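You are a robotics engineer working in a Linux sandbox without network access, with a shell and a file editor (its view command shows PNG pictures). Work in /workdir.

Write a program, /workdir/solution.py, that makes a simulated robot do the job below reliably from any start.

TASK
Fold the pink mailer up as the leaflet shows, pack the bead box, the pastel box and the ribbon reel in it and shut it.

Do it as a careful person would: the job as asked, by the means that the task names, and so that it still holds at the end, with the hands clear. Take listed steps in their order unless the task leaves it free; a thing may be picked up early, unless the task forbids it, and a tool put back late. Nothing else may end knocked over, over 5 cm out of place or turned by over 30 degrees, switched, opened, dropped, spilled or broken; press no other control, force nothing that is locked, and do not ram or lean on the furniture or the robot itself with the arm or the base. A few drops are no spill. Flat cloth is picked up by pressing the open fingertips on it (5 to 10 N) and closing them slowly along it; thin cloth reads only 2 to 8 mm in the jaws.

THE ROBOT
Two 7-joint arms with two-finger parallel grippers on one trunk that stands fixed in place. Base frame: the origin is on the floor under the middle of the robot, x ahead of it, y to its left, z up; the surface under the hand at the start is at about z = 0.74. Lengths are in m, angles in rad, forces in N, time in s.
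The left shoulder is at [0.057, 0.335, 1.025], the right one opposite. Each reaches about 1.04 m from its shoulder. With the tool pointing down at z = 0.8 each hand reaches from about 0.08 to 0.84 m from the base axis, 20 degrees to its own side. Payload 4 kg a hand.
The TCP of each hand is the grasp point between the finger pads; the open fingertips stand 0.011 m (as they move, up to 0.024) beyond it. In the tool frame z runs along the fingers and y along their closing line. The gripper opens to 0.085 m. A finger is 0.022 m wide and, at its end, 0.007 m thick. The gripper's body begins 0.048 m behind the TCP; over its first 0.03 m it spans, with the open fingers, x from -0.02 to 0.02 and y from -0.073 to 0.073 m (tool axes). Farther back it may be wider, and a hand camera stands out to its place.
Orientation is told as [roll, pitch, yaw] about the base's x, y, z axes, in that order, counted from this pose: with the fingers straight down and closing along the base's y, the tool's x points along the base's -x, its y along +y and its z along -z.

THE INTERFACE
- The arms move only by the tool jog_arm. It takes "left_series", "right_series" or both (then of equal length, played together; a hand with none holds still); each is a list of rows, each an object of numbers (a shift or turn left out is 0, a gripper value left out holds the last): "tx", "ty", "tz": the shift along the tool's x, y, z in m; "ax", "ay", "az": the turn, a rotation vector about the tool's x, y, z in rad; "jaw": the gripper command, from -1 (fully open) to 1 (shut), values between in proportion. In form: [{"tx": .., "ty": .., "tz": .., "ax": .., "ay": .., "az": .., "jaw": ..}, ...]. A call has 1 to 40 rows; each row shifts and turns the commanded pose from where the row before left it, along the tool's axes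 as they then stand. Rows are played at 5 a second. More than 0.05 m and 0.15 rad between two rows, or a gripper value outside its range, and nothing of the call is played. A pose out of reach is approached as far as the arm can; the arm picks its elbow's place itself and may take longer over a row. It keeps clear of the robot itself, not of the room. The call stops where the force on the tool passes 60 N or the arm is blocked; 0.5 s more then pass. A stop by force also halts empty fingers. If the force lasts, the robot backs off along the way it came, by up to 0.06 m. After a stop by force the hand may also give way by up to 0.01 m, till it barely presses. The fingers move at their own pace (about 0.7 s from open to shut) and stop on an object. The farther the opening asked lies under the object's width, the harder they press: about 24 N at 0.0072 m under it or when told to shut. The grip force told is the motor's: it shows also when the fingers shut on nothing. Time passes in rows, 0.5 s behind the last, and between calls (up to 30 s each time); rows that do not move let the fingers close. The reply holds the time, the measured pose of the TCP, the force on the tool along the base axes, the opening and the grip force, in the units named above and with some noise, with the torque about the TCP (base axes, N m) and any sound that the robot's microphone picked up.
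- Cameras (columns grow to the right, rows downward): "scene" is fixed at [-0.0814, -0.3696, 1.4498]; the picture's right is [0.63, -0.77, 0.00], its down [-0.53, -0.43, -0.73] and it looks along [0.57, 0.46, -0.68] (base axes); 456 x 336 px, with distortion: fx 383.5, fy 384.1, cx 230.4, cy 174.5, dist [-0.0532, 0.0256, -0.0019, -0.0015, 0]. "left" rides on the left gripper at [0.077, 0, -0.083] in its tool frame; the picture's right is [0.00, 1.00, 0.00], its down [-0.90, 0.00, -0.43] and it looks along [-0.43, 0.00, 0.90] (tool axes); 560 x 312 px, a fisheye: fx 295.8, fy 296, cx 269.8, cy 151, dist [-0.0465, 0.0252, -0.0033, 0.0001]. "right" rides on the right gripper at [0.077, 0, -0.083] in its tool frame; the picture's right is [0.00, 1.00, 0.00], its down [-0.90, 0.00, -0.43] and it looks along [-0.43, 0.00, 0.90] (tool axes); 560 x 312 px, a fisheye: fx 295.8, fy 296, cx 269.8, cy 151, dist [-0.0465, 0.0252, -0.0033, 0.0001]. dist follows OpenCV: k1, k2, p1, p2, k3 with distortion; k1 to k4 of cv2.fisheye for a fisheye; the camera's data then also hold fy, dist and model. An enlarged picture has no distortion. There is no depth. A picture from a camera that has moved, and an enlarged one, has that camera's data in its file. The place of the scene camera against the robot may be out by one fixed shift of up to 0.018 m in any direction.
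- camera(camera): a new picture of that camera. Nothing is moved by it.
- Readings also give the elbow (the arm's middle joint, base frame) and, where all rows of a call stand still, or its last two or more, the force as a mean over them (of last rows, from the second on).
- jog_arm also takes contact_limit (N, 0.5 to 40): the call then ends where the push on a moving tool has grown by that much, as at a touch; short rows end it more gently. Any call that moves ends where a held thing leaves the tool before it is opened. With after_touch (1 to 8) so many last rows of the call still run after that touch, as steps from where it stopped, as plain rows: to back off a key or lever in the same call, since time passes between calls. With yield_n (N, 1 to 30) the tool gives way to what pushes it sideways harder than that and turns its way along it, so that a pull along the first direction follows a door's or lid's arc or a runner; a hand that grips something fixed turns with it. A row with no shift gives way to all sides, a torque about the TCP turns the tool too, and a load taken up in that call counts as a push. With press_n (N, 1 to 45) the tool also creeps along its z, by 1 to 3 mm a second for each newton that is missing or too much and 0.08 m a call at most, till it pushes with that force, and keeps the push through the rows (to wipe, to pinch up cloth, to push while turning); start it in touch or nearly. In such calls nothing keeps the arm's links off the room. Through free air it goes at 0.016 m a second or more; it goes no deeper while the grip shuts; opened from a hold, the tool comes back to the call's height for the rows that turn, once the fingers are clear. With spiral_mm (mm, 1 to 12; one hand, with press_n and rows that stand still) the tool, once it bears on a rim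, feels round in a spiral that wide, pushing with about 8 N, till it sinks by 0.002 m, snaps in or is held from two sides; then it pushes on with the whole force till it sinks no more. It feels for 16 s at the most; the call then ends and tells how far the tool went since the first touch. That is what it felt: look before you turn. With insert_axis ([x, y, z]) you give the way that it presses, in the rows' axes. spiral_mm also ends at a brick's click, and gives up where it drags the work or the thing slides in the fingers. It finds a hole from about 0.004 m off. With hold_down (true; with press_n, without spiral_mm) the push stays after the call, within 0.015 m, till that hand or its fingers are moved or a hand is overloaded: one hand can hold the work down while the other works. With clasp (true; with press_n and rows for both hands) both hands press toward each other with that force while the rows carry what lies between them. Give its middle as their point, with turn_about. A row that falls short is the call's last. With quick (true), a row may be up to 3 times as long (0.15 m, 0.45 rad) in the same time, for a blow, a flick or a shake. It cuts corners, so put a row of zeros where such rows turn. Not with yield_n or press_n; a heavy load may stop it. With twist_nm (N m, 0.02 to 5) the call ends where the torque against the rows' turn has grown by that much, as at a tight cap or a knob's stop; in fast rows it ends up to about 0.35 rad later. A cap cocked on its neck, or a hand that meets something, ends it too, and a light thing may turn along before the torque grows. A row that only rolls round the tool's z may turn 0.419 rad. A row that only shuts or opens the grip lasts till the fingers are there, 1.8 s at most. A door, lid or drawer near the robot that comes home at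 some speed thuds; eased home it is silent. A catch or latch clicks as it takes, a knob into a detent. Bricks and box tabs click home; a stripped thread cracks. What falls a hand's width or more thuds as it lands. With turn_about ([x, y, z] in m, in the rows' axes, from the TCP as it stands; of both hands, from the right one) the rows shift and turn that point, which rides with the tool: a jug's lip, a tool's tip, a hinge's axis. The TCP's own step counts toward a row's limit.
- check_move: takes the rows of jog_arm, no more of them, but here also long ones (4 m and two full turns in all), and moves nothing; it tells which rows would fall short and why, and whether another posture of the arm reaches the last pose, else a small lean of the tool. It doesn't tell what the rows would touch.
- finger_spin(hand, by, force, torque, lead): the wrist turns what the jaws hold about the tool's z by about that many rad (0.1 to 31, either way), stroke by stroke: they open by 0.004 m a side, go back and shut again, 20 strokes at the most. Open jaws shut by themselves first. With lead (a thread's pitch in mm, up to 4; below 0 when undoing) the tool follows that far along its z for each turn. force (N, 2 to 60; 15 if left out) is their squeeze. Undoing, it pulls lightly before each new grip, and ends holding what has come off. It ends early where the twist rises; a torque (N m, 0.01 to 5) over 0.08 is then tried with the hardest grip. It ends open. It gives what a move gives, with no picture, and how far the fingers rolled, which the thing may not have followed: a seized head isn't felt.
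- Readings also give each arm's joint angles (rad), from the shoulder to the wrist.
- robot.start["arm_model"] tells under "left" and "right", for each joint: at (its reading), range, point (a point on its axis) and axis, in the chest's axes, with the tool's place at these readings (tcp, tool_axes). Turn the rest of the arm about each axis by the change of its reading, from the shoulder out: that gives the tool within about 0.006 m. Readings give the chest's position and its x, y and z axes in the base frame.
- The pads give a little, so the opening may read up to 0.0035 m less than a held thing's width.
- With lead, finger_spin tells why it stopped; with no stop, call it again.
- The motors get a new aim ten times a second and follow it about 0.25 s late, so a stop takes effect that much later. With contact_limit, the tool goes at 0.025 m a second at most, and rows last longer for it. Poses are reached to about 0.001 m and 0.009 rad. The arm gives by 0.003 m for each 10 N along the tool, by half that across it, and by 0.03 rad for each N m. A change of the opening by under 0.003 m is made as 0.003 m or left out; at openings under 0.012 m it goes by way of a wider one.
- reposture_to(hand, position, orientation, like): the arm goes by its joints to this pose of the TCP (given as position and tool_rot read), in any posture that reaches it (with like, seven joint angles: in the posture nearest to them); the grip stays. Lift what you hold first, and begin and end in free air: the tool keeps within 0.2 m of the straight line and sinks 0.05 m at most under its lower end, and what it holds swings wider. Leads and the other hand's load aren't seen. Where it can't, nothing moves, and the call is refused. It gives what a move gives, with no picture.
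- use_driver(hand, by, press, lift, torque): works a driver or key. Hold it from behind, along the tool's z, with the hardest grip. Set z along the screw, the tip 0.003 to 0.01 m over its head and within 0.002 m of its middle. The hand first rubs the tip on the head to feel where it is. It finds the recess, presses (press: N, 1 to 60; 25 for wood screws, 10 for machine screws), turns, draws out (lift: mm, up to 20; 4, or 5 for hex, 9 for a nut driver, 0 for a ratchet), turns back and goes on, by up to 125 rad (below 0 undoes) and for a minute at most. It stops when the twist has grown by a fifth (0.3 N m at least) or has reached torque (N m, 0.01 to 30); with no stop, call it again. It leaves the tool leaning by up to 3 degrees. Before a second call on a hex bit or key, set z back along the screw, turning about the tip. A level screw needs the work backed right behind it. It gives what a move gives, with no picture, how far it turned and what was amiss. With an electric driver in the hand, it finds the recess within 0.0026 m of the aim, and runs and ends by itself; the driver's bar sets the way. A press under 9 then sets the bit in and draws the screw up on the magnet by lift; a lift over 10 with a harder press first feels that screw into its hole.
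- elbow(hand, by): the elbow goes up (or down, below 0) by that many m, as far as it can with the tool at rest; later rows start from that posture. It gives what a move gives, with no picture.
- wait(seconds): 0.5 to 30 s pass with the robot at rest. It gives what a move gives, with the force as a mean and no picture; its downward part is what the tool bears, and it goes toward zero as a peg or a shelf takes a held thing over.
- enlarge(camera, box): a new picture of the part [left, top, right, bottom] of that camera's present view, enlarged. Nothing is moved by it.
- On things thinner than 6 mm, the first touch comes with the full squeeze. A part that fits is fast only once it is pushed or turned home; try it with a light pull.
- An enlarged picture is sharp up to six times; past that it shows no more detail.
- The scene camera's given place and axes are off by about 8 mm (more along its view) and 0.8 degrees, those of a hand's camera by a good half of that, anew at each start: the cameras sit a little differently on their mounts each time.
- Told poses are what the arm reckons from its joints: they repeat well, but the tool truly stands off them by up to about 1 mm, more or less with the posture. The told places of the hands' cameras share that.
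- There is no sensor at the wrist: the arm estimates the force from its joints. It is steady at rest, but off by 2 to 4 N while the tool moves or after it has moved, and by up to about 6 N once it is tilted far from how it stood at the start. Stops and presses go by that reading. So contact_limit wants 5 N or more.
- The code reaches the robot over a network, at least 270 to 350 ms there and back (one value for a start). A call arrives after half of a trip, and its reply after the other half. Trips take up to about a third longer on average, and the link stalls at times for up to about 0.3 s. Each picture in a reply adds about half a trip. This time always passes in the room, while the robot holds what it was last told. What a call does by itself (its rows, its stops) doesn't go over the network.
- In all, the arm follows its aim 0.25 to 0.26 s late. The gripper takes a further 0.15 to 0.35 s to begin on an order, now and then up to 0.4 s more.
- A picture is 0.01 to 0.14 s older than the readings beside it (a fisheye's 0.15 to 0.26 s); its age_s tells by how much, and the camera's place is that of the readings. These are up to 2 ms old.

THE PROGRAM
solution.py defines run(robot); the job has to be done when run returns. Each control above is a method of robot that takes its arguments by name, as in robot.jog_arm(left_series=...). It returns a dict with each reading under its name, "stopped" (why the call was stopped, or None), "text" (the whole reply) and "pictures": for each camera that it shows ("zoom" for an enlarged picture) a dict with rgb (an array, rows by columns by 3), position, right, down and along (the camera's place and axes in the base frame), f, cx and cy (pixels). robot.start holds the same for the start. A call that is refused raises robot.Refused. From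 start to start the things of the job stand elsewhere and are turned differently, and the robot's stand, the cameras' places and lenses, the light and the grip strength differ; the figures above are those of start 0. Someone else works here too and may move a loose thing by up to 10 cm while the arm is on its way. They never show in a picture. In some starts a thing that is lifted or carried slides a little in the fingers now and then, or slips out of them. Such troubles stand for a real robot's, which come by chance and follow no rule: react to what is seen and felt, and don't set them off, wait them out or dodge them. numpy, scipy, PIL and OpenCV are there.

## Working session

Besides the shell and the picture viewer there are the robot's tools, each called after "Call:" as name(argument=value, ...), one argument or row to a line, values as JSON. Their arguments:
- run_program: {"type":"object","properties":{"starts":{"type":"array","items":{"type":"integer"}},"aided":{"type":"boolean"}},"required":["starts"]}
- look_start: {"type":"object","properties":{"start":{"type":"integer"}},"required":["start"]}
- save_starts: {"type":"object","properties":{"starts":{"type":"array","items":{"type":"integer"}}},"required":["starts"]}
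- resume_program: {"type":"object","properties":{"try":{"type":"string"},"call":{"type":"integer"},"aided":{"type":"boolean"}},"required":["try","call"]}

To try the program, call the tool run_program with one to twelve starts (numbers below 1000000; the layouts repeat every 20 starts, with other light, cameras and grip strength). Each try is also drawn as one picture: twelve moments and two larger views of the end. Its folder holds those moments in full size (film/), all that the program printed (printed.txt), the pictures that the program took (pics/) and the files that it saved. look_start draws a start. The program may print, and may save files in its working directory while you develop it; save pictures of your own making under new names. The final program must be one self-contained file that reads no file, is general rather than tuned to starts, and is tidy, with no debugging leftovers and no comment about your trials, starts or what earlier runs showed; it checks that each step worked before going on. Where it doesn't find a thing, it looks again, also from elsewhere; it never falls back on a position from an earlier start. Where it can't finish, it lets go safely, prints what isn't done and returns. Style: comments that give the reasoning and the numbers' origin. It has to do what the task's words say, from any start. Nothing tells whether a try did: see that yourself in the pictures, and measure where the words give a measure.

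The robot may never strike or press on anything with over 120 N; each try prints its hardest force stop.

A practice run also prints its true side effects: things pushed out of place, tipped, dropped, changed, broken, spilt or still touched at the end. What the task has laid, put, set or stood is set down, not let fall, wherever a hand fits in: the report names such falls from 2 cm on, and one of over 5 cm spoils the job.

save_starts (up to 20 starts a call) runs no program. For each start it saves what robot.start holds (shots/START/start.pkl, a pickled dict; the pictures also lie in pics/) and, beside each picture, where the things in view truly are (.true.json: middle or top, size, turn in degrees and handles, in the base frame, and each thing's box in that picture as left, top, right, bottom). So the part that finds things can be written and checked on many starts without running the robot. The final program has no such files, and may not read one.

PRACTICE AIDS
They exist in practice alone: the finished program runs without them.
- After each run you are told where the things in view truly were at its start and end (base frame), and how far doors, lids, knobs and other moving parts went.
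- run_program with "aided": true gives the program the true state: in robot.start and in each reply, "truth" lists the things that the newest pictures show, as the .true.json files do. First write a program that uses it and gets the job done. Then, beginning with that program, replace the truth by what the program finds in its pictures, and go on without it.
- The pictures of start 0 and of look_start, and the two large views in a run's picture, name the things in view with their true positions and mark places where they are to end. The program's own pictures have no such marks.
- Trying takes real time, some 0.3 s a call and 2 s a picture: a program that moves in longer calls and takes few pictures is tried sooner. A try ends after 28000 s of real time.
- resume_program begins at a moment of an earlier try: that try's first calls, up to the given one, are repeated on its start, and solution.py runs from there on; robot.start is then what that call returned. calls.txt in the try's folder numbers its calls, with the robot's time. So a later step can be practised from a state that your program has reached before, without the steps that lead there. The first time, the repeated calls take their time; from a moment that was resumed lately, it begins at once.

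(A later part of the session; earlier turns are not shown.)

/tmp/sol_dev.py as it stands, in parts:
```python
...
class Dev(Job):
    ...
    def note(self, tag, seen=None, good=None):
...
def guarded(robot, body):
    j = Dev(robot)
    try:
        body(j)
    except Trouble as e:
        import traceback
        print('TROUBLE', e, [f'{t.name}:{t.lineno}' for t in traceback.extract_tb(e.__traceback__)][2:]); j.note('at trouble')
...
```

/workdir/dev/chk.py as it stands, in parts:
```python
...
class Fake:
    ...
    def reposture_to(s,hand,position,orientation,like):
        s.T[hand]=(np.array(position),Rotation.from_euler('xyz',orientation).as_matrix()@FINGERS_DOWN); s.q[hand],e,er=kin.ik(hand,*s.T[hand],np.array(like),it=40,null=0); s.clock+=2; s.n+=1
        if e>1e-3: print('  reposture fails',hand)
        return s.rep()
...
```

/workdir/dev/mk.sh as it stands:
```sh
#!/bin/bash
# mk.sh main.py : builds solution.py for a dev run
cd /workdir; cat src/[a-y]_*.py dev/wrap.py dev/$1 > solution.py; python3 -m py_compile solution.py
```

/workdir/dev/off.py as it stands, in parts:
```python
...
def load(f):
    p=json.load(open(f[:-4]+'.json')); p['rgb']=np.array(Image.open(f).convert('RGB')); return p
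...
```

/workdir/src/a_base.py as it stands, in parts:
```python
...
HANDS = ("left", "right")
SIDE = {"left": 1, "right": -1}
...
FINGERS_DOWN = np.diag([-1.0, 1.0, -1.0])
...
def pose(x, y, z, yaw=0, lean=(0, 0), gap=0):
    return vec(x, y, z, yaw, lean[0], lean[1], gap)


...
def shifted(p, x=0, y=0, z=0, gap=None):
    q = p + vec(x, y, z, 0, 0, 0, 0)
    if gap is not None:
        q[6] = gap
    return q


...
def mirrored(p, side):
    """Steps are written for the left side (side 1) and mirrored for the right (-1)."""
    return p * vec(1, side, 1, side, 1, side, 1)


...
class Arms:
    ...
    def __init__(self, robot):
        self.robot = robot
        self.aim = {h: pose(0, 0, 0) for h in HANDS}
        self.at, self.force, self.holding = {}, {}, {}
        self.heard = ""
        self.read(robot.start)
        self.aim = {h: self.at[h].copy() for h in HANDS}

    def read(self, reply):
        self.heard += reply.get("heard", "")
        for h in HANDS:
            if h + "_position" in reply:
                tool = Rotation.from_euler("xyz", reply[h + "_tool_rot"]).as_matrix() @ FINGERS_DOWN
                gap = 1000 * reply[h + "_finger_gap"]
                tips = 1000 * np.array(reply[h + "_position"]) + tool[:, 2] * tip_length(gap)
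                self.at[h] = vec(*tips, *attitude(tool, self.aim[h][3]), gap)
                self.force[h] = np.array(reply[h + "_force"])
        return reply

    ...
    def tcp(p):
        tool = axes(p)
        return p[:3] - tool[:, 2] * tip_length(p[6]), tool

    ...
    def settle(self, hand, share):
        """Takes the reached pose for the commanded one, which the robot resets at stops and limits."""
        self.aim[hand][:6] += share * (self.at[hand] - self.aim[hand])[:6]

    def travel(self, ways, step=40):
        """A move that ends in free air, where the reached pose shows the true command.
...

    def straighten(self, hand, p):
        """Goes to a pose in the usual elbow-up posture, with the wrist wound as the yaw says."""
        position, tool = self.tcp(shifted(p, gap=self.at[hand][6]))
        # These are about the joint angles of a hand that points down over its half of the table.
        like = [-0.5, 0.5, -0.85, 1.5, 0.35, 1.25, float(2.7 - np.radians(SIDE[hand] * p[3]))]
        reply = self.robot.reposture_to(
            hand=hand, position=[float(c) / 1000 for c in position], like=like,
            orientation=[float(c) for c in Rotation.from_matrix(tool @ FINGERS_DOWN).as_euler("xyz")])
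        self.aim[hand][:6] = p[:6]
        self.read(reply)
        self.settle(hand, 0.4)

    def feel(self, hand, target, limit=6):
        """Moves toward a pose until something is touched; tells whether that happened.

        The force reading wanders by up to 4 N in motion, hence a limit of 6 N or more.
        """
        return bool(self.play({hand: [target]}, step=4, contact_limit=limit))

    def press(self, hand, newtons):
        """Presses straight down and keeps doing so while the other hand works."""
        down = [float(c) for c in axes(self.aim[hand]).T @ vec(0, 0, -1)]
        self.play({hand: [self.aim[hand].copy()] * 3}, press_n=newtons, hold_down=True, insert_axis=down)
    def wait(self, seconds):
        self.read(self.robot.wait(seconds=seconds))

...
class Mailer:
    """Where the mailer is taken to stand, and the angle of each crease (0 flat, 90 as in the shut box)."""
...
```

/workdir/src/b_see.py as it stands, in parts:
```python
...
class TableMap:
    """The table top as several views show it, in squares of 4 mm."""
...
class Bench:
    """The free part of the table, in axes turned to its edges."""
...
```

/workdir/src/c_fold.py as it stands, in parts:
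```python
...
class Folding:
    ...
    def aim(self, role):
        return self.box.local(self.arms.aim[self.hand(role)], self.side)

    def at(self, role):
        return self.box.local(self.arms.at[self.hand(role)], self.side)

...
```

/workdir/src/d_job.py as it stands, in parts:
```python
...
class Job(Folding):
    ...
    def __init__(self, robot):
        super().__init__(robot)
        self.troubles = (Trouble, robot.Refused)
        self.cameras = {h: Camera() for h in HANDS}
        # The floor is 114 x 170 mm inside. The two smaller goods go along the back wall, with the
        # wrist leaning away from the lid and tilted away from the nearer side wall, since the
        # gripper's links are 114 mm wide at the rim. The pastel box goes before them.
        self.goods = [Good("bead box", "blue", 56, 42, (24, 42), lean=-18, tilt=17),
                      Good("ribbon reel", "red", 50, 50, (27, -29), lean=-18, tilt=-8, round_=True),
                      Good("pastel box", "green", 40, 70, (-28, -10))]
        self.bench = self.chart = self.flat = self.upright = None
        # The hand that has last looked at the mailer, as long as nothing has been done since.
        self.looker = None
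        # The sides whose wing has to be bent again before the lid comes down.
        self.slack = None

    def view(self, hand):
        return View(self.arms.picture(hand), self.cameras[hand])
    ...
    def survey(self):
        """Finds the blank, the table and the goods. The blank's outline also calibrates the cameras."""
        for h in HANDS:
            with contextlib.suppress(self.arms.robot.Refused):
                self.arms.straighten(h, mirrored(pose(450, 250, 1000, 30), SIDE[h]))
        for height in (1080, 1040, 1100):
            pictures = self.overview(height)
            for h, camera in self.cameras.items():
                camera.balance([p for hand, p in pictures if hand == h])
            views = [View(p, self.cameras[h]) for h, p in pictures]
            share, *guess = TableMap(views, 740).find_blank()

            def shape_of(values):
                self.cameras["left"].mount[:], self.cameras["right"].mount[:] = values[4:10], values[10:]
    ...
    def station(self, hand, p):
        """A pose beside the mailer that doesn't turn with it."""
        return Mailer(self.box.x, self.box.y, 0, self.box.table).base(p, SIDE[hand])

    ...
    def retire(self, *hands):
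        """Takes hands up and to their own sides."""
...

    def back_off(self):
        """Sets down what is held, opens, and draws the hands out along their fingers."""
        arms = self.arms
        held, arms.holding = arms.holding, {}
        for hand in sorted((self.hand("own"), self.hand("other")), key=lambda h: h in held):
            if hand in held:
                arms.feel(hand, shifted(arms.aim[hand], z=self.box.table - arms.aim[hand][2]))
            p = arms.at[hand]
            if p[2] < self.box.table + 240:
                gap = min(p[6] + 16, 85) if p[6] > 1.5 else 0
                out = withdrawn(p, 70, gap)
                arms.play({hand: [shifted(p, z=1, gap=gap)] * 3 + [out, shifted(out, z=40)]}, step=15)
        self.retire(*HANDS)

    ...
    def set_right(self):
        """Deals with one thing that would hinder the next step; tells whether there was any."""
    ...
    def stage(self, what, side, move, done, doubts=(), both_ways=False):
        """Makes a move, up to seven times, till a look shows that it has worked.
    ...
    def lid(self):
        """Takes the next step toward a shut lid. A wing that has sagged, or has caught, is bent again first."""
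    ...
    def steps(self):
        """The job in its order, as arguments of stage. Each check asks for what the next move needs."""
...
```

```bash
cd /workdir; for s in 301 313 306; do echo == $s; grep -v "vacated\|under t\|eased\| 95 t\|#.* 100 t\|lifted\|lowered\|upright\|vee\|last 9" runs/047_start$s/notes.txt | sed -e 's/ fL.*fR [^ ]* / /' | cut -c1-150; done | head -230
```

```text
== 301
#12 survey share 0.95 fitting 1723 table 740.5 t=22.6 | M 341,18,0 y-2 t0 | 
#12 plan [415.  20.] [450.  20.] ['bead box', 'pastel box'] t=22.6 | M 341,18,0 y-2 t0 | 
#14 look [343.6  18.   -1.4] misfit 0.005 t=None | M 341,18,0 y-2 t0 |  || 
#17 bead box at [ 489.9 -246. ] yaw 25 t=None | M 341,18,0 y-2 t0 |  || true [ 488. -244.  749.] -156.0
#20 gripped 56.0 t=40.6 | M 341,18,0 y-2 t0 | 
#23 set down 1.7 t=45.2 | M 341,18,0 y-2 t0 | 
#28 look [343.4  17.8  -1.4] misfit 0.005 t=None | M 341,18,0 y-2 t0 |  || 
#31 pastel box at [445.1 275. ] yaw -7 t=None | M 341,18,0 y-2 t0 |  || true [445. 274. 748.] -97.0
#34 gripped 70.1 t=68.0 | M 341,18,0 y-2 t0 | 
#38 set down 2.8 t=74.0 | M 341,18,0 y-2 t0 | 
#44 look [343.   18.8  -1.4] misfit 0.005 t=None | M 341,18,0 y-2 t0 |  || 
#52 look [417.4  18.9  -0.1] misfit 0.006 t=None | M 414,19,1 y0 t0 |  || 
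#58 bite 8.3 braced 14.4 t=122.0 | M 417,20,0 y0 t0 | 
#59 lift braced 15.8 t=125.1 | M 420,21,0 y0 t0 | FW34
#62 lift braced 4.8 t=130.5 | M 421,21,1 y0 t0 | FW46
#69 look [424.7  21.6  -0.4] misfit 0.007 t=None | M 421,21,0 y0 t0 | FW82 || F82
#96 short 0.7 t=215.0 | M 423,19,0 y-1 t0 | BW150 FW82 LBE-33 RBE-33
#101 look [425.6  18.   -0.9] misfit 0.009 t=None | M 423,19,0 y-1 t0 | BW88 FW82 LBE-14 RBE-14 || F84 B90 LBE-16 RBE-15
#108 look [451.2  20.7   0.6] misfit 0.007 t=None | M 449,21,0 y0 t0 | BW85 FW82 LBE-14 RBE-14 || F84 B86 LBE-15 RBE-15
#117 ears t=273.9 | M 450,21,1 y1 t0 | BW78 LBE83 LFE84 RBE-14
#122 look [451.5  21.2   1. ] misfit 0.008 t=None | M 450,21,0 y1 t0 | BW78 FW83 LBE83 LFE84 RBE-14 || F85 B79 LFE82 LBE88 RBE-15
#124 look [451.7  21.1   1.1] misfit 0.004 t=None | M 450,21,0 y1 t0 | BW78 FW83 LBE83 LFE84 RBE-14 || F84 B80 LFE82 LBE91 RBE-15
#133 ears t=325.1 | M 453,22,1 y1 t0 | BW80 LBE83 LFE84 RBE80 RFE85
#138 look [453.7  22.3   1.6] misfit 0.003 t=None | M 453,22,0 y1 t0 | BW80 FW83 LBE83 LFE84 RBE80 RFE85 || F85 B81 LFE84 LBE92 RFE81 RBE87
#160 shut gap 18.4 t=393.5 | M 454,19,5 y1 t3 | BW86 LBE83 LFE83 LOW3 RIW82 RWT85
#165 pressed t=405.5 | M 454,24,0 y2 t0 | BW86 LBE83 LFE83 RFE85 RIW58 ROW51 RWT60
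#169 look [455.8  23.5   2.2] misfit 0.006 t=None | M 454,24,0 y2 t0 | BW85 FW83 LBE83 LFE83 RBE83 RFE85 RIW52 ROW50 RWT57 || F85 B86 LFE84 LBE92 RFE8
#186 shut gap 9.6 t=455.4 | M 457,23,3 y2 t1 | BW84 LBE83 LFE83 RIW110 RWT70
#191 pressed t=467.4 | M 456,24,1 y2 t0 | BW88 LBE83 LFE83
#195 look [457.9  24.4   2.6] misfit 0.004 t=None | M 456,24,0 y2 t0 | BW88 LBE83 LFE83 || LFE84 LBE94
#197 look [459.9  24.1   2.7] misfit 0.007 t=None | M 456,24,0 y2 t0 | BW88 LBE83 LFE83 || LFE83 LBE96
#216 shut gap 18.9 t=520.4 | M 458,28,5 y3 t2 | BW88 LIW78
#221 pressed t=533.4 | M 457,24,1 y3 t0 | BW88 LBE85 LFE85 LIW55 LOW50 LWT64
#225 look [461.6  23.6   3. ] misfit 0.009 t=None | M 458,24,0 y3 t0 | BW88 LBE85 LFE85 LIW49 LOW50 LWT58 || LFE83 LBE96 LO53 LT55 LI56
#232 look [454.7  20.    0.5] misfit 0.006 t=None | M 450,20,0 y0 t0 | BW88 LBE85 LIW49 LOW50 LWT58 RWT85 || LFE83 LBE96 LO52 LT59 LI55
#246 shut gap 13.1 t=589.7 | M 454,23,7 y1 t4 | BW88 LIW103 LWT71 RWT85
#251 pressed t=602.2 | M 452,21,1 y1 t0 | BW89 RWT85
#255 look [457.3  20.1   0.9] misfit 0.006 t=None | M 452,21,0 y1 t0 | BW89 RWT85 || 
#258 bead box at [ 523.1 -254.8] yaw 55 t=None | M 452,21,0 y1 t0 | BW89 RWT85 || true [ 522. -254.  749.] -126.0
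#261 gripped 41.9 t=624.6 | M 452,21,0 y1 t0 | BW89 RWT85
#288 set down 1.6 t=658.2 | M 453,21,0 y1 t0 | BW89 RWT85
#292 look [457.3  20.2   0.9] misfit 0.006 t=None | M 453,21,0 y1 t0 | BW89 RWT85 || 
#295 ribbon reel at [ 582.2 -181.5] yaw 0 t=None | M 453,21,0 y1 t0 | BW89 RWT85 || true [ 580. -181.  749.] 131.0
#298 gripped 49.6 t=680.4 | M 453,21,0 y1 t0 | BW89 RWT85
#327 set down 0.4 t=712.8 | M 453,21,0 y1 t0 | BW89 RWT85
#331 look [457.5  20.7   0.9] misfit 0.000 t=None | M 453,21,0 y1 t0 | BW89 RWT85 || 
#333 look [455.4  20.6   1.1] misfit 0.000 t=None | M 453,21,0 y1 t0 | BW89 RWT85 || 
#336 pastel box at [442.  352.4] yaw 24 t=None | M 453,21,0 y1 t0 | BW89 RWT85 || true [443. 352. 748.] -67.0
#339 gripped 70.4 t=737.2 | M 453,21,0 y1 t0 | BW89 RWT85
#364 set down 2.5 t=767.0 | M 453,21,0 y1 t0 | BW89 RWT85
#368 look [455.8  20.9   1.1] misfit 0.003 t=None | M 453,21,0 y1 t0 | BW89 RWT85 || 
#370 look [458.3  20.3   0.9] misfit 0.001 t=None | M 453,21,0 y1 t0 | BW89 RWT85 || 
#375 tuck gripped 3.2 t=797.4 | M 457,20,1 y1 t0 | BW89 RWT85
#381 wing in t=829.1 | M 458,20,1 y0 t0 | BW90 LLW165 LID-4 RWT85 TF55
#385 look [463.   19.8   1.2] misfit 0.003 t=None | M 457,21,0 y1 t0 | BW89 LLW97 RWT85 TF55 || T50 LW99
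#387 look [460.9  21.    1.6] misfit 0.004 t=None | M 457,21,0 y1 t0 | BW89 LLW97 RWT85 TF55 || T50 LW103
#393 wing in t=867.4 | M 462,24,1 y3 t0 | BW89 LLW97 LID-3 RLW159 TF55
#397 look [465.7  22.8   2. ] misfit 0.003 t=None | M 461,22,0 y2 t0 | BW89 LLW97 TF55 || T50 LW103 RW97
#401 lid 36 caught False t=891.4 | M 461,22,0 y1 t0 | BW91 LLW99 LID50 TF55
#409 down t=912.4 | M 465,29,0 y1 t0 | BW91 LLW97 LID88 TF91
#414 look [467.9  28.8   1.5] misfit 0.000 t=None | M 465,29,0 y1 t0 | BW91 LLW97 LID89 RWT85 TF91 || LID87
#417 lid pressed 63.5 t=935.3 | M 465,29,0 y1 t0 | BW91 LLW97 LID91 RWT85 TF89
#420 look [467.3  29.1   1.5] misfit 0.000 t=None | M 465,29,0 y1 t0 | BW91 LLW97 LID91 RWT85 TF89 || LID87
== 313
#12 survey share 0.94 fitting 1923 table 740.3 t=22.4 | M 444,67,0 y21 t0 | 
#12 plan [415.   0.] [450.   0.] ['bead box', 'ribbon reel'] t=22.4 | M 444,67,0 y21 t0 | 
#14 look [444.6  67.4  21.5] misfit 0.005 t=None | M 444,67,0 y21 t0 |  || 
#17 bead box at [ 329.3 -150.5] yaw 81 t=None | M 444,67,0 y21 t0 |  || true [ 329. -151.  749.] -99.0
#20 gripped 56.1 t=39.5 | M 444,67,0 y21 t0 | 
#23 set down 1.9 t=44.6 | M 444,67,0 y21 t0 | 
#28 look [444.7  67.2  21.4] misfit 0.004 t=None | M 444,67,0 y21 t0 |  || 
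#31 ribbon reel at [ 422.3 -185.8] yaw 0 t=None | M 444,67,0 y21 t0 |  || true [ 422. -186.  749.] 74.0
#34 gripped 50.0 t=64.9 | M 444,67,0 y21 t0 | 
#37 set down 1.0 t=69.9 | M 444,67,0 y21 t0 | 
#42 look [445.1  67.   21.5] misfit 0.001 t=None | M 444,67,0 y21 t0 |  || 
#50 look [419.   -0.2   1.1] misfit 0.005 t=None | M 418,0,1 y1 t0 |  || 
#56 bite 11.4 braced 14.1 t=116.6 | M 423,1,0 y1 t0 | 
#57 lift braced 15.6 t=119.7 | M 425,2,0 y1 t0 | FW32
#60 lift braced 6.3 t=125.1 | M 425,2,1 y1 t0 | FW44
#67 look [425.7   2.    1.1] misfit 0.009 t=None | M 425,2,1 y1 t0 | FW82 || F82
#94 short 0.4 t=208.0 | M 426,0,0 y0 t0 | BW150 FW81 LBE-35 RBE-35
#99 look [425.9  -0.2   0.1] misfit 0.007 t=None | M 426,0,1 y0 t0 | BW89 FW81 LBE-15 RBE-15 || F83 B90 LBE-16 RBE-16
#106 look [450.9  -1.   -0.2] misfit 0.006 t=None | M 451,-1,0 y0 t0 | BW84 FW82 LBE-15 RBE-15 || F83 B85 LBE-16 RBE-16
#115 ears t=267.9 | M 451,-2,1 y0 t0 | BW80 LBE81 LFE84 RBE-15
#120 look [451.1  -1.8  -0.1] misfit 0.008 t=None | M 451,-1,0 y0 t0 | BW80 FW82 LBE81 LFE84 RBE-15 || F84 B80 LFE84 LBE86 RBE-16
#122 look [451.   -1.3  -0.2] misfit 0.005 t=None | M 451,-1,0 y0 t0 | BW80 FW82 LBE81 LFE84 RBE-15 || F84 B80 LFE84 LBE87 RBE-16
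#131 ears t=315.5 | M 452,-1,1 y0 t0 | BW80 LBE81 LFE84 RBE80
#136 look [451.3  -0.8  -0.1] misfit 0.006 t=None | M 452,-1,0 y0 t0 | BW80 FW82 LBE81 LFE84 RBE80 || F84 B80 LFE88 LBE88 RFE83 RBE87
#158 shut gap 18.9 t=380.5 | M 452,-4,4 y0 t2 | BW86 LBE81 LFE84 RIW77
#163 pressed t=392.9 | M 452,0,0 y0 t0 | BW86 LBE81 LFE84 RBE84 RIW58 ROW51 RWT60
#167 look [451.9   0.2   0.1] misfit 0.003 t=None | M 452,0,0 y0 t0 | BW85 FW82 LBE81 LFE84 RBE83 RIW51 ROW51 RWT57 || F84 B86 LFE88 LBE89 RFE83 RBE87
#184 shut gap 9.2 t=442.6 | M 452,-1,2 y0 t1 | BW84 LBE81 LFE84 RIW110 RWT70
#189 pressed t=454.6 | M 452,1,1 y0 t0 | BW88 LBE81 LFE84
#193 look [451.6   0.7   0.1] misfit 0.002 t=None | M 452,0,0 y0 t0 | BW88 LBE81 LFE84 || LFE87 LBE89
#195 look [452.9   0.1   0.2] misfit 0.000 t=None | M 452,0,0 y0 t0 | BW88 LBE81 LFE84 || LFE87 LBE91
#214 shut gap 16.0 t=511.5 | M 453,4,4 y1 t2 | BW88 LWT78
#219 pressed t=524.2 | M 453,1,0 y0 t0 | BW88 LIW99 LWT74
#223 look [454.1   0.7   0.5] misfit 0.000 t=None | M 453,1,0 y0 t0 | BW88 LIW99 LWT74 || LFE87 LBE91
#237 shut gap 9.2 t=563.3 | M 454,1,4 y1 t2 | BW88 LIW110 LWT70
#242 pressed t=575.0 | M 453,-1,1 y0 t0 | BW88 LIW95 LWT84
#246 look [455.3  -0.1   0.5] misfit 0.000 t=None | M 454,0,0 y0 t0 | BW89 LIW95 LWT84 || 
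#249 bead box at [ 334.1 -266.1] yaw 51 t=None | M 454,0,0 y0 t0 | BW89 LIW95 LWT84 || true [ 335. -267.  749.] -129.0
#252 gripped 42.0 t=602.1 | M 454,0,0 y0 t0 | BW89 LIW95 LWT84
#279 set down 1.7 t=635.5 | M 454,0,0 y0 t0 | BW89 LIW95 LWT84
#283 look [455.5   0.1   0.5] misfit 0.002 t=None | M 454,0,0 y0 t0 | BW89 LIW95 LWT84 || 
#286 ribbon reel at [ 516.1 -272.4] yaw 0 t=None | M 454,0,0 y0 t0 | BW89 LIW95 LWT84 || true [ 516. -272.  749.] 74.0
#289 gripped 50.0 t=655.2 | M 454,0,0 y0 t0 | BW89 LIW95 LWT84
#314 set down 1.0 t=683.1 | M 454,0,0 y0 t0 | BW89 LIW95 LWT84
#318 look [455.5  -0.1   0.6] misfit 0.002 t=None | M 454,0,0 y0 t0 | BW89 LIW95 LWT84 || 
#320 look [455.5   0.5   0.6] misfit 0.000 t=None | M 454,0,0 y0 t0 | BW89 LIW95 LWT84 || 
#323 pastel box at [459.4 401.2] yaw 26 t=None | M 454,0,0 y0 t0 | BW89 LIW95 LWT84 || true [459. 401. 748.] -64.0
#326 gripped 69.9 t=705.2 | M 454,0,0 y0 t0 | BW89 LIW95 LWT84
#356 set down 2.4 t=737.5 | M 454,0,0 y0 t0 | BW89 LIW95 LWT84
#360 look [455.2   0.2   0.6] misfit 0.004 t=None | M 454,0,0 y0 t0 | BW89 LIW95 LWT84 || 
#362 look [455.8  -0.2   0.6] misfit 0.011 t=None | M 454,0,0 y0 t0 | BW89 LIW95 LWT84 || 
#367 tuck gripped 2.7 t=766.7 | M 456,0,0 y1 t0 | BW90 LIW95 LWT84
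#373 wing in t=796.8 | M 457,-1,1 y0 t0 | BW90 LIW95 LLW161 LWT84 LID-4 TF54
#377 look [458.5   0.    0.5] misfit 0.011 t=None | M 456,0,0 y1 t0 | BW89 LIW95 LLW95 LWT84 TF54 || T50 LW97
#379 look [458.7   0.6   0.7] misfit 0.004 t=None | M 456,0,0 y1 t0 | BW89 LIW95 LLW95 LWT84 TF54 || T50 LW98
#385 wing in t=833.0 | M 461,2,1 y2 t0 | BW89 LIW95 LLW95 LWT84 LID-3 RLW161 TF54
#389 look [461.2   0.6   0.8] misfit 0.003 t=None | M 459,0,0 y1 t0 | BW89 LIW95 LLW95 LWT84 RLW95 TF54 || T51 LW99 RW98
#393 lid 36 caught False t=856.6 | M 459,0,0 y1 t0 | BW91 LLW98 LID51 RLW95 TF54
#401 down t=876.6 | M 461,6,0 y1 t0 | BW91 LID88 RLW95 TF92
#406 look [461.4   6.3   0.6] misfit 0.000 t=None | M 461,6,0 y1 t0 | BW91 LID88 RLW95 TF92 || LID87
#409 lid pressed 62.8 t=900.3 | M 461,6,0 y1 t0 | BW91 LID91 RLW95 TF89
#412 look [461.8   6.5   0.5] misfit 0.000 t=None | M 461,6,0 y1 t0 | BW91 LID91 RLW95 TF89 || LID87
== 306
#12 survey share 0.95 fitting 1806 table 740.3 t=23.0 | M 312,-87,0 y-7 t0 | 
#12 plan [367. -10.] [450. -10.] [] t=23.0 | M 312,-87,0 y-7 t0 | 
#14 look [313.7 -86.3  -7.2] misfit 0.002 t=None | M 312,-87,0 y-7 t0 |  || 
#22 look [367.9  -9.5  -0.7] misfit 0.002 t=None | M 366,-10,1 y-1 t0 |  || 
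#28 bite 9.2 braced 14.6 t=66.6 | M 369,-10,0 y0 t0 | 
#29 lift braced 16.8 t=69.8 | M 372,-10,0 y0 t0 | FW33
#32 lift braced 3.9 t=74.9 | M 372,-10,1 y0 t0 | FW45
#39 look [375.   -8.8  -0.4] misfit 0.002 t=None | M 372,-9,1 y0 t0 | FW82 || F84
#66 short 0.5 t=158.2 | M 375,-11,0 y-1 t0 | BW151 FW82 LBE-38 RBE-38
#71 look [377.3 -10.6  -1. ] misfit 0.003 t=None | M 375,-11,1 y-1 t0 | BW89 FW82 LBE-16 RBE-16 || F84 B90 LBE-17 RBE-17
#78 look [452.5  -9.6   0.1] misfit 0.004 t=None | M 451,-11,0 y0 t0 | BW81 FW82 LBE-16 RBE-16 || F85 B81 LBE-17 RBE-17
#87 ears t=216.5 | M 453,-12,1 y1 t0 | BW80 LBE81 LFE84 RBE-16
#92 look [454.  -10.5   0.5] misfit 0.004 t=None | M 453,-11,0 y0 t0 | BW80 FW82 LBE81 LFE83 RBE-16 || F86 B79 LFE82 LBE86 RBE-18
#94 look [454.5 -10.9   0.5] misfit 0.003 t=None | M 453,-11,0 y0 t0 | BW80 FW82 LBE81 LFE83 RBE-16 || F85 B80 LFE82 LBE88 RBE-17
#103 ears t=262.6 | M 455,-11,1 y0 t0 | BW81 LBE81 LFE83 RBE81 RFE84
#108 look [455.7 -11.    0.5] misfit 0.004 t=None | M 455,-11,0 y0 t0 | BW81 FW83 LBE81 LFE83 RBE81 RFE84 || F86 B80 LFE83 LBE89 RFE82 RBE88
#111 pastel box at [614.8 185.8] yaw 43 t=None | M 455,-11,0 y0 t0 | BW81 FW83 LBE81 LFE83 RBE81 RFE84 || true [614. 185. 748.] 133.0
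#114 gripped 70.0 t=289.6 | M 455,-11,0 y0 t0 | BW81 FW83 LBE81 LFE83 RBE81 RFE84
#117 set down 2.6 t=294.8 | M 455,-11,0 y0 t0 | BW81 FW83 LBE81 LFE83 RBE81 RFE84
#123 look [456.7 -11.    0.5] misfit 0.002 t=None | M 455,-11,0 y0 t0 | BW81 FW83 LBE81 LFE83 RBE81 RFE84 || F85 B81 LFE83 LBE89 RFE82 RBE90
#145 shut gap 17.6 t=356.5 | M 457,-15,3 y0 t1 | BW86 LBE80 LFE83 RIW80
#150 pressed t=368.4 | M 457,-11,0 y1 t0 | BW86 LBE80 LFE83 RBE84 RFE84 RIW57 ROW51 RWT61
#154 look [459.2 -11.1   0.8] misfit 0.003 t=None | M 457,-11,0 y1 t0 | BW86 FW83 LBE80 LFE83 RBE83 RFE84 RIW53 ROW51 RWT57 || F85 B86 LFE83 LBE89 RFE
#171 shut gap 9.5 t=417.5 | M 460,-12,3 y0 t1 | BW85 LBE80 LFE83 RIW110 RWT71
#176 pressed t=429.6 | M 459,-10,1 y0 t0 | BW88 LBE80 LFE83 RWT85
#180 look [461.5 -10.    0.6] misfit 0.001 t=None | M 459,-10,0 y0 t0 | BW88 LBE80 LFE83 RWT85 || LFE82 LBE91
#182 look [462.6  -9.4   0.6] misfit 0.000 t=None | M 459,-10,0 y0 t0 | BW88 LBE80 LFE83 RWT85 || LFE82 LBE91
#201 shut gap 17.9 t=481.5 | M 463,-6,4 y1 t2 | BW88 LIW82 LWT85 RWT85
#206 pressed t=494.2 | M 463,-11,0 y1 t0 | BW88 LBE85 LFE85 LIW57 LOW50 LWT62 RWT85
#210 look [466.3 -10.2   0.9] misfit 0.002 t=None | M 463,-11,0 y1 t0 | BW88 LBE85 LFE85 LIW53 LOW50 LWT58 RWT85 || LFE82 LBE91 LO52 LT53 LI55
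#217 look [455.3  -9.3   0.2] misfit 0.000 t=None | M 451,-11,0 y0 t0 | BW88 LBE85 LIW53 LOW50 LWT58 RWT85 || LFE81 LBE91 LO51 LT60 LI56
#231 shut gap 9.5 t=550.0 | M 455,-9,5 y1 t3 | BW88 LIW110 LWT70 RWT85
#236 pressed t=561.5 | M 454,-12,1 y0 t0 | BW88 LIW95 LWT84 RWT85
#240 look [458.9 -11.   -0. ] misfit 0.000 t=None | M 455,-12,0 y0 t0 | BW89 LIW95 LWT84 RWT85 || 
#243 bead box at [ 580.3 -340.9] yaw 129 t=None | M 455,-12,0 y0 t0 | BW89 LIW95 LWT84 RWT85 || true [ 577. -339.  749.] -51.0
#246 gripped 42.0 t=582.3 | M 455,-12,0 y0 t0 | BW89 LIW95 LWT84 RWT85
#275 set down 1.4 t=612.5 | M 455,-12,0 y0 t0 | BW89 LIW95 LWT84 RWT85
#279 look [458.7 -10.5   0. ] misfit 0.000 t=None | M 455,-11,0 y0 t0 | BW89 LIW95 LWT84 RWT85 || 
#282 ribbon reel at [ 438.9 -324.9] yaw 0 t=None | M 455,-11,0 y0 t0 | BW89 LIW95 LWT84 RWT85 || true [ 435. -324.  749.] -86.0
#285 gripped 50.1 t=631.6 | M 455,-11,0 y0 t0 | BW89 LIW95 LWT84 RWT85
#308 set down 1.7 t=657.0 | M 455,-11,0 y0 t0 | BW89 LIW95 LWT84 RWT85
#312 look [458.9 -10.5  -0. ] misfit 0.000 t=None | M 455,-11,0 y0 t0 | BW89 LIW95 LWT84 RWT85 || 
#314 look [458.4 -11.1   0. ] misfit 0.000 t=None | M 455,-11,0 y0 t0 | BW89 LIW95 LWT84 RWT85 || 
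#317 pastel box at [616. 200.] yaw 13 t=None | M 455,-11,0 y0 t0 | BW89 LIW95 LWT84 RWT85 || true [614. 199. 748.] 103.0
#320 gripped 70.0 t=680.2 | M 455,-11,0 y0 t0 | BW89 LIW95 LWT84 RWT85
#351 set down 2.4 t=714.5 | M 455,-11,0 y0 t0 | BW89 LIW95 LWT84 RWT85
#355 look [459.  -11.5  -0. ] misfit 0.002 t=None | M 455,-11,0 y0 t0 | BW89 LIW95 LWT84 RWT85 || 
#357 look [459.1 -10.3  -0. ] misfit 0.003 t=None | M 455,-11,0 y0 t0 | BW89 LIW95 LWT84 RWT85 || 
#362 tuck gripped 3.1 t=744.5 | M 460,-11,1 y0 t0 | BW90 LIW95 LWT84 RWT85
#368 wing in t=775.5 | M 461,-12,1 y-1 t0 | BW90 LIW95 LLW160 LWT84 LID-4 RWT85 TF54
#372 look [464.1 -10.7   0.3] misfit 0.005 t=None | M 459,-11,0 y0 t0 | BW89 LIW95 LWT84 RWT85 TF54 || T50 LW96
#374 look [463.3 -11.3   0.3] misfit 0.002 t=None | M 459,-11,0 y0 t0 | BW89 LIW95 LWT84 RWT85 TF54 || T50 LW98
#380 wing in t=814.6 | M 465,-8,0 y2 t0 | BW89 LIW95 LWT84 LID-3 RLW158 RWT85 TF54
#384 look [467.7 -10.3   0.9] misfit 0.001 t=None | M 463,-10,0 y1 t0 | BW89 LIW95 LWT84 RWT85 TF54 || T50 LW98 RW97
#388 lid 36 caught False t=840.0 | M 463,-11,0 y1 t0 | BW91 LLW99 LID49 RWT85 TF54
#396 down t=859.5 | M 468,-5,0 y0 t0 | BW91 LID89 RWT85 TF90
#401 look [470.9  -5.4   0.3] misfit 0.000 t=None | M 468,-5,0 y0 t0 | BW91 LID90 RWT85 TF90 || LID87
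#404 lid pressed 62.7 t=882.5 | M 468,-5,0 y0 t0 | BW91 LID91 RWT85 TF88
#407 look [470.8  -5.3   0.3] misfit 0.000 t=None | M 468,-5,0 y0 t0 | BW91 LID91 RWT85 TF88 || LID88
```

```bash
cd /workdir; for d in runs/037_* runs/045_* runs/047_*; do echo -n "${d#runs/} "; grep "shut gap" $d/notes.txt | awk '{printf "%s ", $4}'; echo -n " | grip "; grep -m1 "gripped" $d/notes.txt | awk '{printf "%s ", $3}'; echo; done; grep -n "" runs/047_start313/log.txt | sed -n '300,330p' | cut -c1-420
```

```text
037_start101 9.3 9.3  | grip 56.0 
037_start102 9.2 9.2  | grip 49.5 
037_start105 9.2 9.2  | grip 40.0 
037_start106 9.1 9.1  | grip 70.1 
037_start108 14.8 9.4 19.1 10.8  | grip 42.1 
037_start109 19.1 14.7 9.2 17.9 9.2  | grip 69.9 
037_start111 9.2 9.2  | grip 42.0 
037_start113 9.2 9.2  | grip 56.0 
037_start115 9.3 9.3  | grip 41.8 
037_start116 9.2 9.2  | grip 42.0 
037_start117 16.1 9.6 19.6 9.6  | grip 55.9 
037_start119 18.0 9.6 18.8 13.6  | grip 32.8 
045_start121 9.2 9.2  | grip 55.9 
045_start200 18.1 9.2 9.7  | grip 42.0 
045_start211 13.7 9.2  | grip 41.9 
045_start216 18.8 9.2 18.8 9.2  | grip 42.0 
045_start229 9.1 9.6  | grip 49.7 
045_start237 9.2 9.6  | grip 55.9 
045_start242 9.7 9.2  | grip 49.6 
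045_start244 9.2 9.2  | grip 42.0 
045_start250 9.2 9.2 9.2  | grip 70.0 
045_start252 9.3 9.3  | grip 70.1 
045_start267 9.1 9.1  | grip 39.9 
045_start284 16.8 9.2 17.2 9.2  | grip 41.9 
047_start301 18.4 9.6 18.9 13.1  | grip 56.0 
047_start303 9.1 9.1  | grip 69.9 
047_start305 9.2 9.2  | grip 40.0 
047_start306 17.6 9.5 17.9 9.5  | grip 70.0 
047_start307 17.2 9.1 9.6  | grip 42.1 
047_start308 9.2 9.2  | grip 42.0 
047_start309 9.3 9.6  | grip 70.1 
047_start313 18.9 9.2 16.0 9.2  | grip 56.1 
047_start314 9.2 18.4  | grip 70.0 
047_start315 9.2 9.2  | grip 42.0 
047_start318 17.2 9.7 18.5 9.7  | grip 42.0 
047_start319 9.2 9.2  | grip 42.0 
300:      
301:150 t=367.7 L aim [390.4  29.3 782.3  89.2  -2.8  25.    0. ] off [-0.2 -0.5  0.1  0.1 -0.3  0.1  2.7] f [-3.4  0.7  1.2] q [ 0.   0.7 -0.6  2.2  0.3  0.1  0.8] | R aim [443.2 -71.7 787.7  -0.1  -0.  -17.4  52.3] off [-0.5  0.   0.8 -0.1 -0.2  0.1 -0.2] f [ 1.8 -0.9  3.2] q [-0.2  0.9 -1.   1.9  0.8  0.6  2. ] | M 452,0,0 y0 t0 | BW84 LBE81 LFE84 RIW17
302:      
303:151 t=369.2 L aim [390.4  29.3 782.3  89.2  -2.8  25.    0. ] off [-0.2 -0.5  0.1  0.1 -0.3  0.1  2.7] f [-3.4  0.8  1. ] q [ 0.   0.7 -0.6  2.2  0.3  0.1  0.8] | R aim [443.2 -72.1 781.4  -0.1  -0.  -14.9  50.8] off [-0.5 -0.4  1.  -0.2 -0.  -0.   1.3] f [ 3.  -0.4  2.7] q [-0.2  0.9 -1.   1.9  0.8  0.6  1.9] | M 452,0,0 y0 t0 | BW84 LBE81 LFE84 RIW21
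304:      
305:152 t=370.7 L aim [390.4  29.3 782.3  89.2  -2.8  25.    0. ] off [-0.2 -0.7  0.1  0.1 -0.3  0.1  2.7] f [-3.4  0.2  0.5] q [ 0.   0.7 -0.6  2.2  0.3  0.1  0.8] | R aim [443.2 -73.2 775.3  -0.1  -0.  -12.3  48. ] off [-0.4 -0.3  0.9 -0.2 -0.  -0.1  0.3] f [ 1.8 -1.4  4.2] q [-0.1  0.9 -0.9  1.9  0.8  0.7  1.9] | M 452,0,0 y0 t0 | BW85 LBE81 LFE84 RIW28
306:      
307:153 t=372.1 L aim [390.4  29.3 782.3  89.2  -2.8  25.    0. ] off [-0.3 -0.7  0.1 -0.  -0.3  0.1  2.7] f [-3.2 -0.2 -0.5] q [ 0.   0.7 -0.6  2.2  0.3  0.1  0.8] | R aim [443.2 -75.  769.4  -0.1  -0.   -9.7  43.8] off [-0.1  0.   0.4 -0.1  0.1  0.1  0.9] f [0.2 1.1 3.3] q [-0.1  0.9 -0.9  1.9  0.9  0.7  1.9] | M 452,0,1 y0 t0 | BW86 LBE81 LFE84 RIW35 RWT97
308:      
309:154 t=373.6 L aim [390.4  29.3 782.3  89.2  -2.8  25.    0. ] off [-0.4 -0.9 -0.1 -0.1 -0.2  0.   3.2] f [-3.4  0.7  1.9] q [ 0.   0.7 -0.6  2.2  0.3  0.1  0.8] | R aim [443.2 -77.6 764.   -0.1  -0.   -7.1  38.4] off [-0.1 -0.2  0.5 -0.1 -0.1 -0.2  0.9] f [2.2 1.4 1.6] q [-0.1  0.9 -0.9  1.9  0.9  0.7  1.9] | M 452,0,0 y0 t0 | BW86 LBE81 LFE84 RIW44 RWT98
310:      
311:155 t=375.1 L aim [390.4  29.3 782.3  89.2  -2.8  25.    0. ] off [-0.3 -0.9  0.1 -0.1 -0.2  0.1  3.2] f [-2.2 -1.6  2. ] q [ 0.   0.7 -0.6  2.2  0.3  0.1  0.8] | R aim [443.2 -82.2 765.6  -0.1  -0.   -4.6  28.8] off [-0.5  0.4 -0.1 -0.1  0.2  0.3 -1.3] f [ 2.1  2.8 -0.1] q [-0.   0.9 -0.9  1.8  0.9  0.8  1.9] | M 452,-1,1 y0 t0 | BW86 LBE81 LFE84 RIW55 RWT98
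312:      
313:156 t=376.6 L aim [390.4  29.3 782.3  89.2  -2.8  25.    0. ] off [-0.5 -1.   0.2 -0.2 -0.2  0.1  3.2] f [-2.7 -0.9  1.6] q [ 0.   0.7 -0.6  2.2  0.3  0.1  0.8] | R aim [443.2 -86.4 768.8  -0.1  -0.   -2.   20.4] off [-0.6  0.9 -0.2 -0.1  0.1  0.1  1.2] f [1.2 2.5 0.1] q [ 0.   0.9 -0.9  1.8  0.8  0.8  1.9] | M 451,-1,1 y0 t0 | BW86 LBE81 LFE84 RIW62 RWT98
314:      
315:157 t=378.6 L aim [390.4  29.3 782.3  89.2  -2.8  25.    0. ] off [-0.1 -2.5  1.  -0.3 -0.2  0.6  3.2] f [-2.8 -0.4  3.6] q [ 0.   0.7 -0.7  2.2  0.3  0.1  0.8] | R aim [443.2 -89.8 772.8  -0.1  -0.   -2.   13.6] off [-0.2  1.9 -0.1 -0.1 -0.  -0.1  6.3] f [ 0.8  3.6 -0.1] q [ 0.   0.9 -0.9  1.8  0.8  0.8  1.9] | M 452,-3,2 y0 t1 | BW86 LBE81 LFE84 RIW69
316:      
317:158 t=380.5 L aim [390.4  29.3 782.3  89.2  -2.8  25.    0. ] off [ 0.5 -2.7  2.  -0.3 -0.3  0.8  3.2] f [-2.8 -0.5  5.1] q [-0.   0.7 -0.7  2.2  0.3  0.1  0.8] | R aim [443.2 -90.8 777.3  -0.1   0.    0.    0. ] off [ 0.3  1.7 -0.5 -0.1 -0.1 -0.5 18.9] f [ 0.9  4.8 -1.8] q [ 0.   0.9 -0.9  1.8  0.8  0.9  1.9] | M 452,-4,4 y0 t2 | BW86 LBE81 LFE84 RIW77
318:      
319:159 t=382.4 L aim [390.4  29.3 782.3  89.2  -2.8  25.    0. ] off [ 0.5 -1.9 -0.  -0.3 -0.2 -0.2  3.2] f [-0.6 -2.9 -0.6] q [ 0.   0.7 -0.6  2.1  0.3  0.1  0.8] | R aim [443.2 -90.8 768.3  -0.1   0.    0.    0. ] off [ 0.1  2.5  2.  -0.1  0.1 -0.8 18.5] f [0.1 4.9 5.5] q [ 0.   0.9 -0.9  1.8  0.8  0.9  1.9] | M 452,-2,1 y0 t0 | BW86 LBE81 LFE84 RIW78
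320:      
321:160 t=384.2 L aim [390.4  29.3 782.3  89.2  -2.8  25.    0. ] off [ 0.5 -1.9 -0.1 -0.2 -0.3 -0.2  3.2] f [-0.2 -2.9 -1. ] q [ 0.   0.7 -0.6  2.1  0.3  0.1  0.8] | R aim [443.2 -90.8 759.3  -0.1   0.    0.    0. ] off [ 0.1  2.5 10.9 -0.2 -0.1 -0.6 18.5] f [-3.5  1.3 24.3] q [ 0.   0.9 -0.9  1.8  0.8  0.9  1.9] | M 452,-2,0 y0 t0 | BW86 LBE81 LFE84 RIW78
322:      
323:161 t=387.4 L aim [390.4  29.3 782.3  89.2  -2.8  25.    0. ] off [-0.1 -0.6  0.  -0.1 -0.3 -0.2  3.2] f [-0.8  0.7 -0.2] q [ 0.   0.7 -0.6  2.1  0.3  0.1  0.8] | R aim [443.2 -90.8 752.3  -0.1   0.    0.   13. ] off [ 1.8  4.2 10.7 -0.  -0.3 -0.5  5.5] f [-0.9  3.1 19.7] q [ 0.   0.9 -0.8  1.8  0.9  0.9  1.8] | M 452,0,0 y0 t0 | BW86 LBE81 LFE84 RWT81
324:      
325:162 t=390.8 L aim [390.4  29.3 782.3  89.2  -2.8  25.    0. ] off [-0.1 -0.1  0.4 -0.  -0.4 -0.3  3.2] f [-2.1  1.  -0.5] q [ 0.   0.7 -0.6  2.2  0.3  0.1  0.8] | R aim [443.2 -90.8 817.3  -0.1   0.    0.    0. ] off [-0.5 -0.2  0.2  0.1  0.3  0.3  0. ] f [1.9 0.3 0.7] q [-0.   0.8 -0.9  1.8  0.8  1.   1.9] | M 452,0,1 y0 t0 | BW86 LBE81 LFE84 RBE83 RIW51 ROW52 RWT57
326:      
327:163 t=392.9 L aim [390.4  29.3 782.3  89.2  -2.8  25.    0. ] off [-0.3 -0.1 -0.  -0.  -0.4 -0.4  2.7] f [-3.1  0.7 -0.9] q [ 0.   0.7 -0.6  2.2  0.3  0.1  0.8] | R aim [443.2 -90.8 795.3  -0.1   0.   -0.    0. ] off [ 0.2  1.  12.   0.2  0.1  0.1  0. ] f [0.2 1.9 2.8] q [ 0.   0.8 -0.9  1.8  0.8  1.   1.9] | M 452,0,0 y0 t0 | BW86 LBE81 LFE84 RBE84 RIW58 ROW51 RWT60
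328:      stopped in row 6 (right hand): the force on the tool changed by as much as was asked; the commanded pose now lies on the row's line, as far along as the tool got
329:164 t=394.5 L aim [390.4  29.3 782.3  89.2  -2.8  25.    0. ] off [-0.2 -0.1 -0.  -0.  -0.4 -0.4  2.7] f [-3.   0.6 -1.6] q [ 0.   0.7 -0.6  2.2  0.3  0.1  0.8] | R aim [443.4 -89.7 867.3   0.1   0.1   0.1   0. ] off [-0.7 -1.  -0.3 -0.  -0.1 -0.   0. ] f [ 0.6 -1.   0.5] q [-0.   0.7 -1.   1.7  0.7  1.1  2. ] | M 452,0,1 y0 t0 | BW86 LBE81 LFE84 RBE83 RIW51 ROW51 RWT57
330:      
```

```bash
cd /workdir; mkdir -p dev/bak047; cp src/* dev/bak047/; python3 - <<'E'
import re
p='src/a_base.py'; s=open(p).read()
s=s.replace("""        self.at, self.force, self.holding = {}, {}, {}
""","""        self.at, self.force, self.joints, self.holding = {}, {}, {}, {}
""")
s=s.replace("""                self.force[h] = np.array(reply[h + "_force"])
""","""                self.force[h], self.joints[h] = np.array(reply[h + "_force"]), reply[h + "_joint angles"]
""")
old=s[s.index("    def straighten(self, hand, p):"):s.index("    def feel(self")]
new='''    def straighten(self, hand, p):
        """Goes to a pose in the usual elbow-up posture, with the wrist wound as the yaw says, if it can."""
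        position, tool = self.tcp(shifted(p, gap=self.at[hand][6]))
        # These are about the joint angles of a hand that points down over its half of the table.
        like = [-0.5, 0.5, -0.85, 1.5, 0.35, 1.25, float(2.7 - np.radians(SIDE[hand] * p[3]))]
        with contextlib.suppress(self.robot.Refused):
            reply = self.robot.reposture_to(
                hand=hand, position=[float(c) / 1000 for c in position], like=like,
                orientation=[float(c) for c in Rotation.from_matrix(tool @ FINGERS_DOWN).as_euler("xyz")])
            self.aim[hand][:6] = p[:6]
            self.read(reply)
            self.settle(hand, 0.4)

    def flipped(self, hand):
        """Whether the wrist of a hand that points down is bent the unusual way.

        That can happen wherever it passes straight, and leaves the last joint half a turn from
        where the moves count on it.
        """
        return self.joints[hand][5] < 0

'''
s=s.replace(old,new)
open(p,'w').write(s)
p='src/d_job.py'; s=open(p).read()
s=s.replace("""            with contextlib.suppress(self.arms.robot.Refused):
                self.arms.straighten(h, mirrored(pose(450, 250, 1000, 30), SIDE[h]))
""","""            self.arms.straighten(h, mirrored(pose(450, 250, 1000, 30), SIDE[h]))
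""")
s=s.replace('''    def back_off(self):''','''    def unflip(self, hand):
        """Sets a flipped wrist right, so high and far aside that the hand's swing passes over the upright lid."""
        here, aloft = self.arms.aim[hand].copy(), self.station(hand, pose(0, 300, 350, 30))
        self.arms.travel({hand: [aloft]})
        self.arms.straighten(hand, aloft)
        self.note("unflipped %s" % self.arms.joints[hand])
        self.arms.travel({hand: [here]})

    def back_off(self):''')
s=s.replace('''                self.looker = None
                if not self.set_right():
''','''                self.looker = None
                for hand in filter(self.arms.flipped, HANDS):
                    self.unflip(hand)
                if not self.set_right():
''')
open(p,'w').write(s)
E
cat > dev/m6.py <<'E'
def restore(j, path):
    S = pickle.load(open(path, 'rb'))
    j.box = Mailer(0, 0, 0, 0); f = j.box.folds; vars(j.box).update(S['box']); j.box.folds = {**f, **j.box.folds}; j.clicks = S['clicks']; j.bench = Bench(**S['bench'])
    for h in HANDS:
        vars(j.cameras[h]).update(S['cams'][h]); j.arms.aim[h] = S['aim'][h].copy()
    j.arms.read(j.arms.robot.wait(seconds=0.5))
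    for g, (p, y, k) in zip(j.goods, S['goods']): g.place, g.yaw, g.packed = p, y, k
    j.flat, j.upright, j.side = S['flat'], S['upright'], S['side']
    j.chart = TableMap([], j.box.table)
def body(j):
    restore(j, '/workdir/runs/047_start315/state285.pkl')
    for g in j.goods: g.packed = True
    for st in list(j.steps())[-3:]: j.stage(*st)
    j.retire(*HANDS)
    print(open('notes.txt').read())
def run(robot): guarded(robot, body)
E
dev/mk.sh m6.py; ls runs/047_start315/state28*; grep -n "^ *28[3-6]" runs/047_start315/calls.txt | cut -c1-120; python3 -c "
import pickle;S=pickle.load(open('shots/0/start.pkl','rb'));print([k for k in S])"
```

```text
runs/047_start315/state283.pkl
runs/047_start315/state285.pkl
283:283 557.5 s camera
284:284 560.2 s jog_arm
285:285 560.5 s camera
286:286 565.9 s jog_arm
['stopped', 'text', 'clock', 'left_position', 'left_tool_rot', 'left_force', 'left_torque', 'left_finger_gap', 'left_gripper_force', 'left_joint angles', 'left_elbow', 'right_position', 'right_tool_rot', 'right_force', 'right_torque', 'right_finger_gap', 'right_gripper_force', 'right_joint angles', 'right_elbow', 'chest position', 'chest axes', 'pictures', 'arm_model']
```

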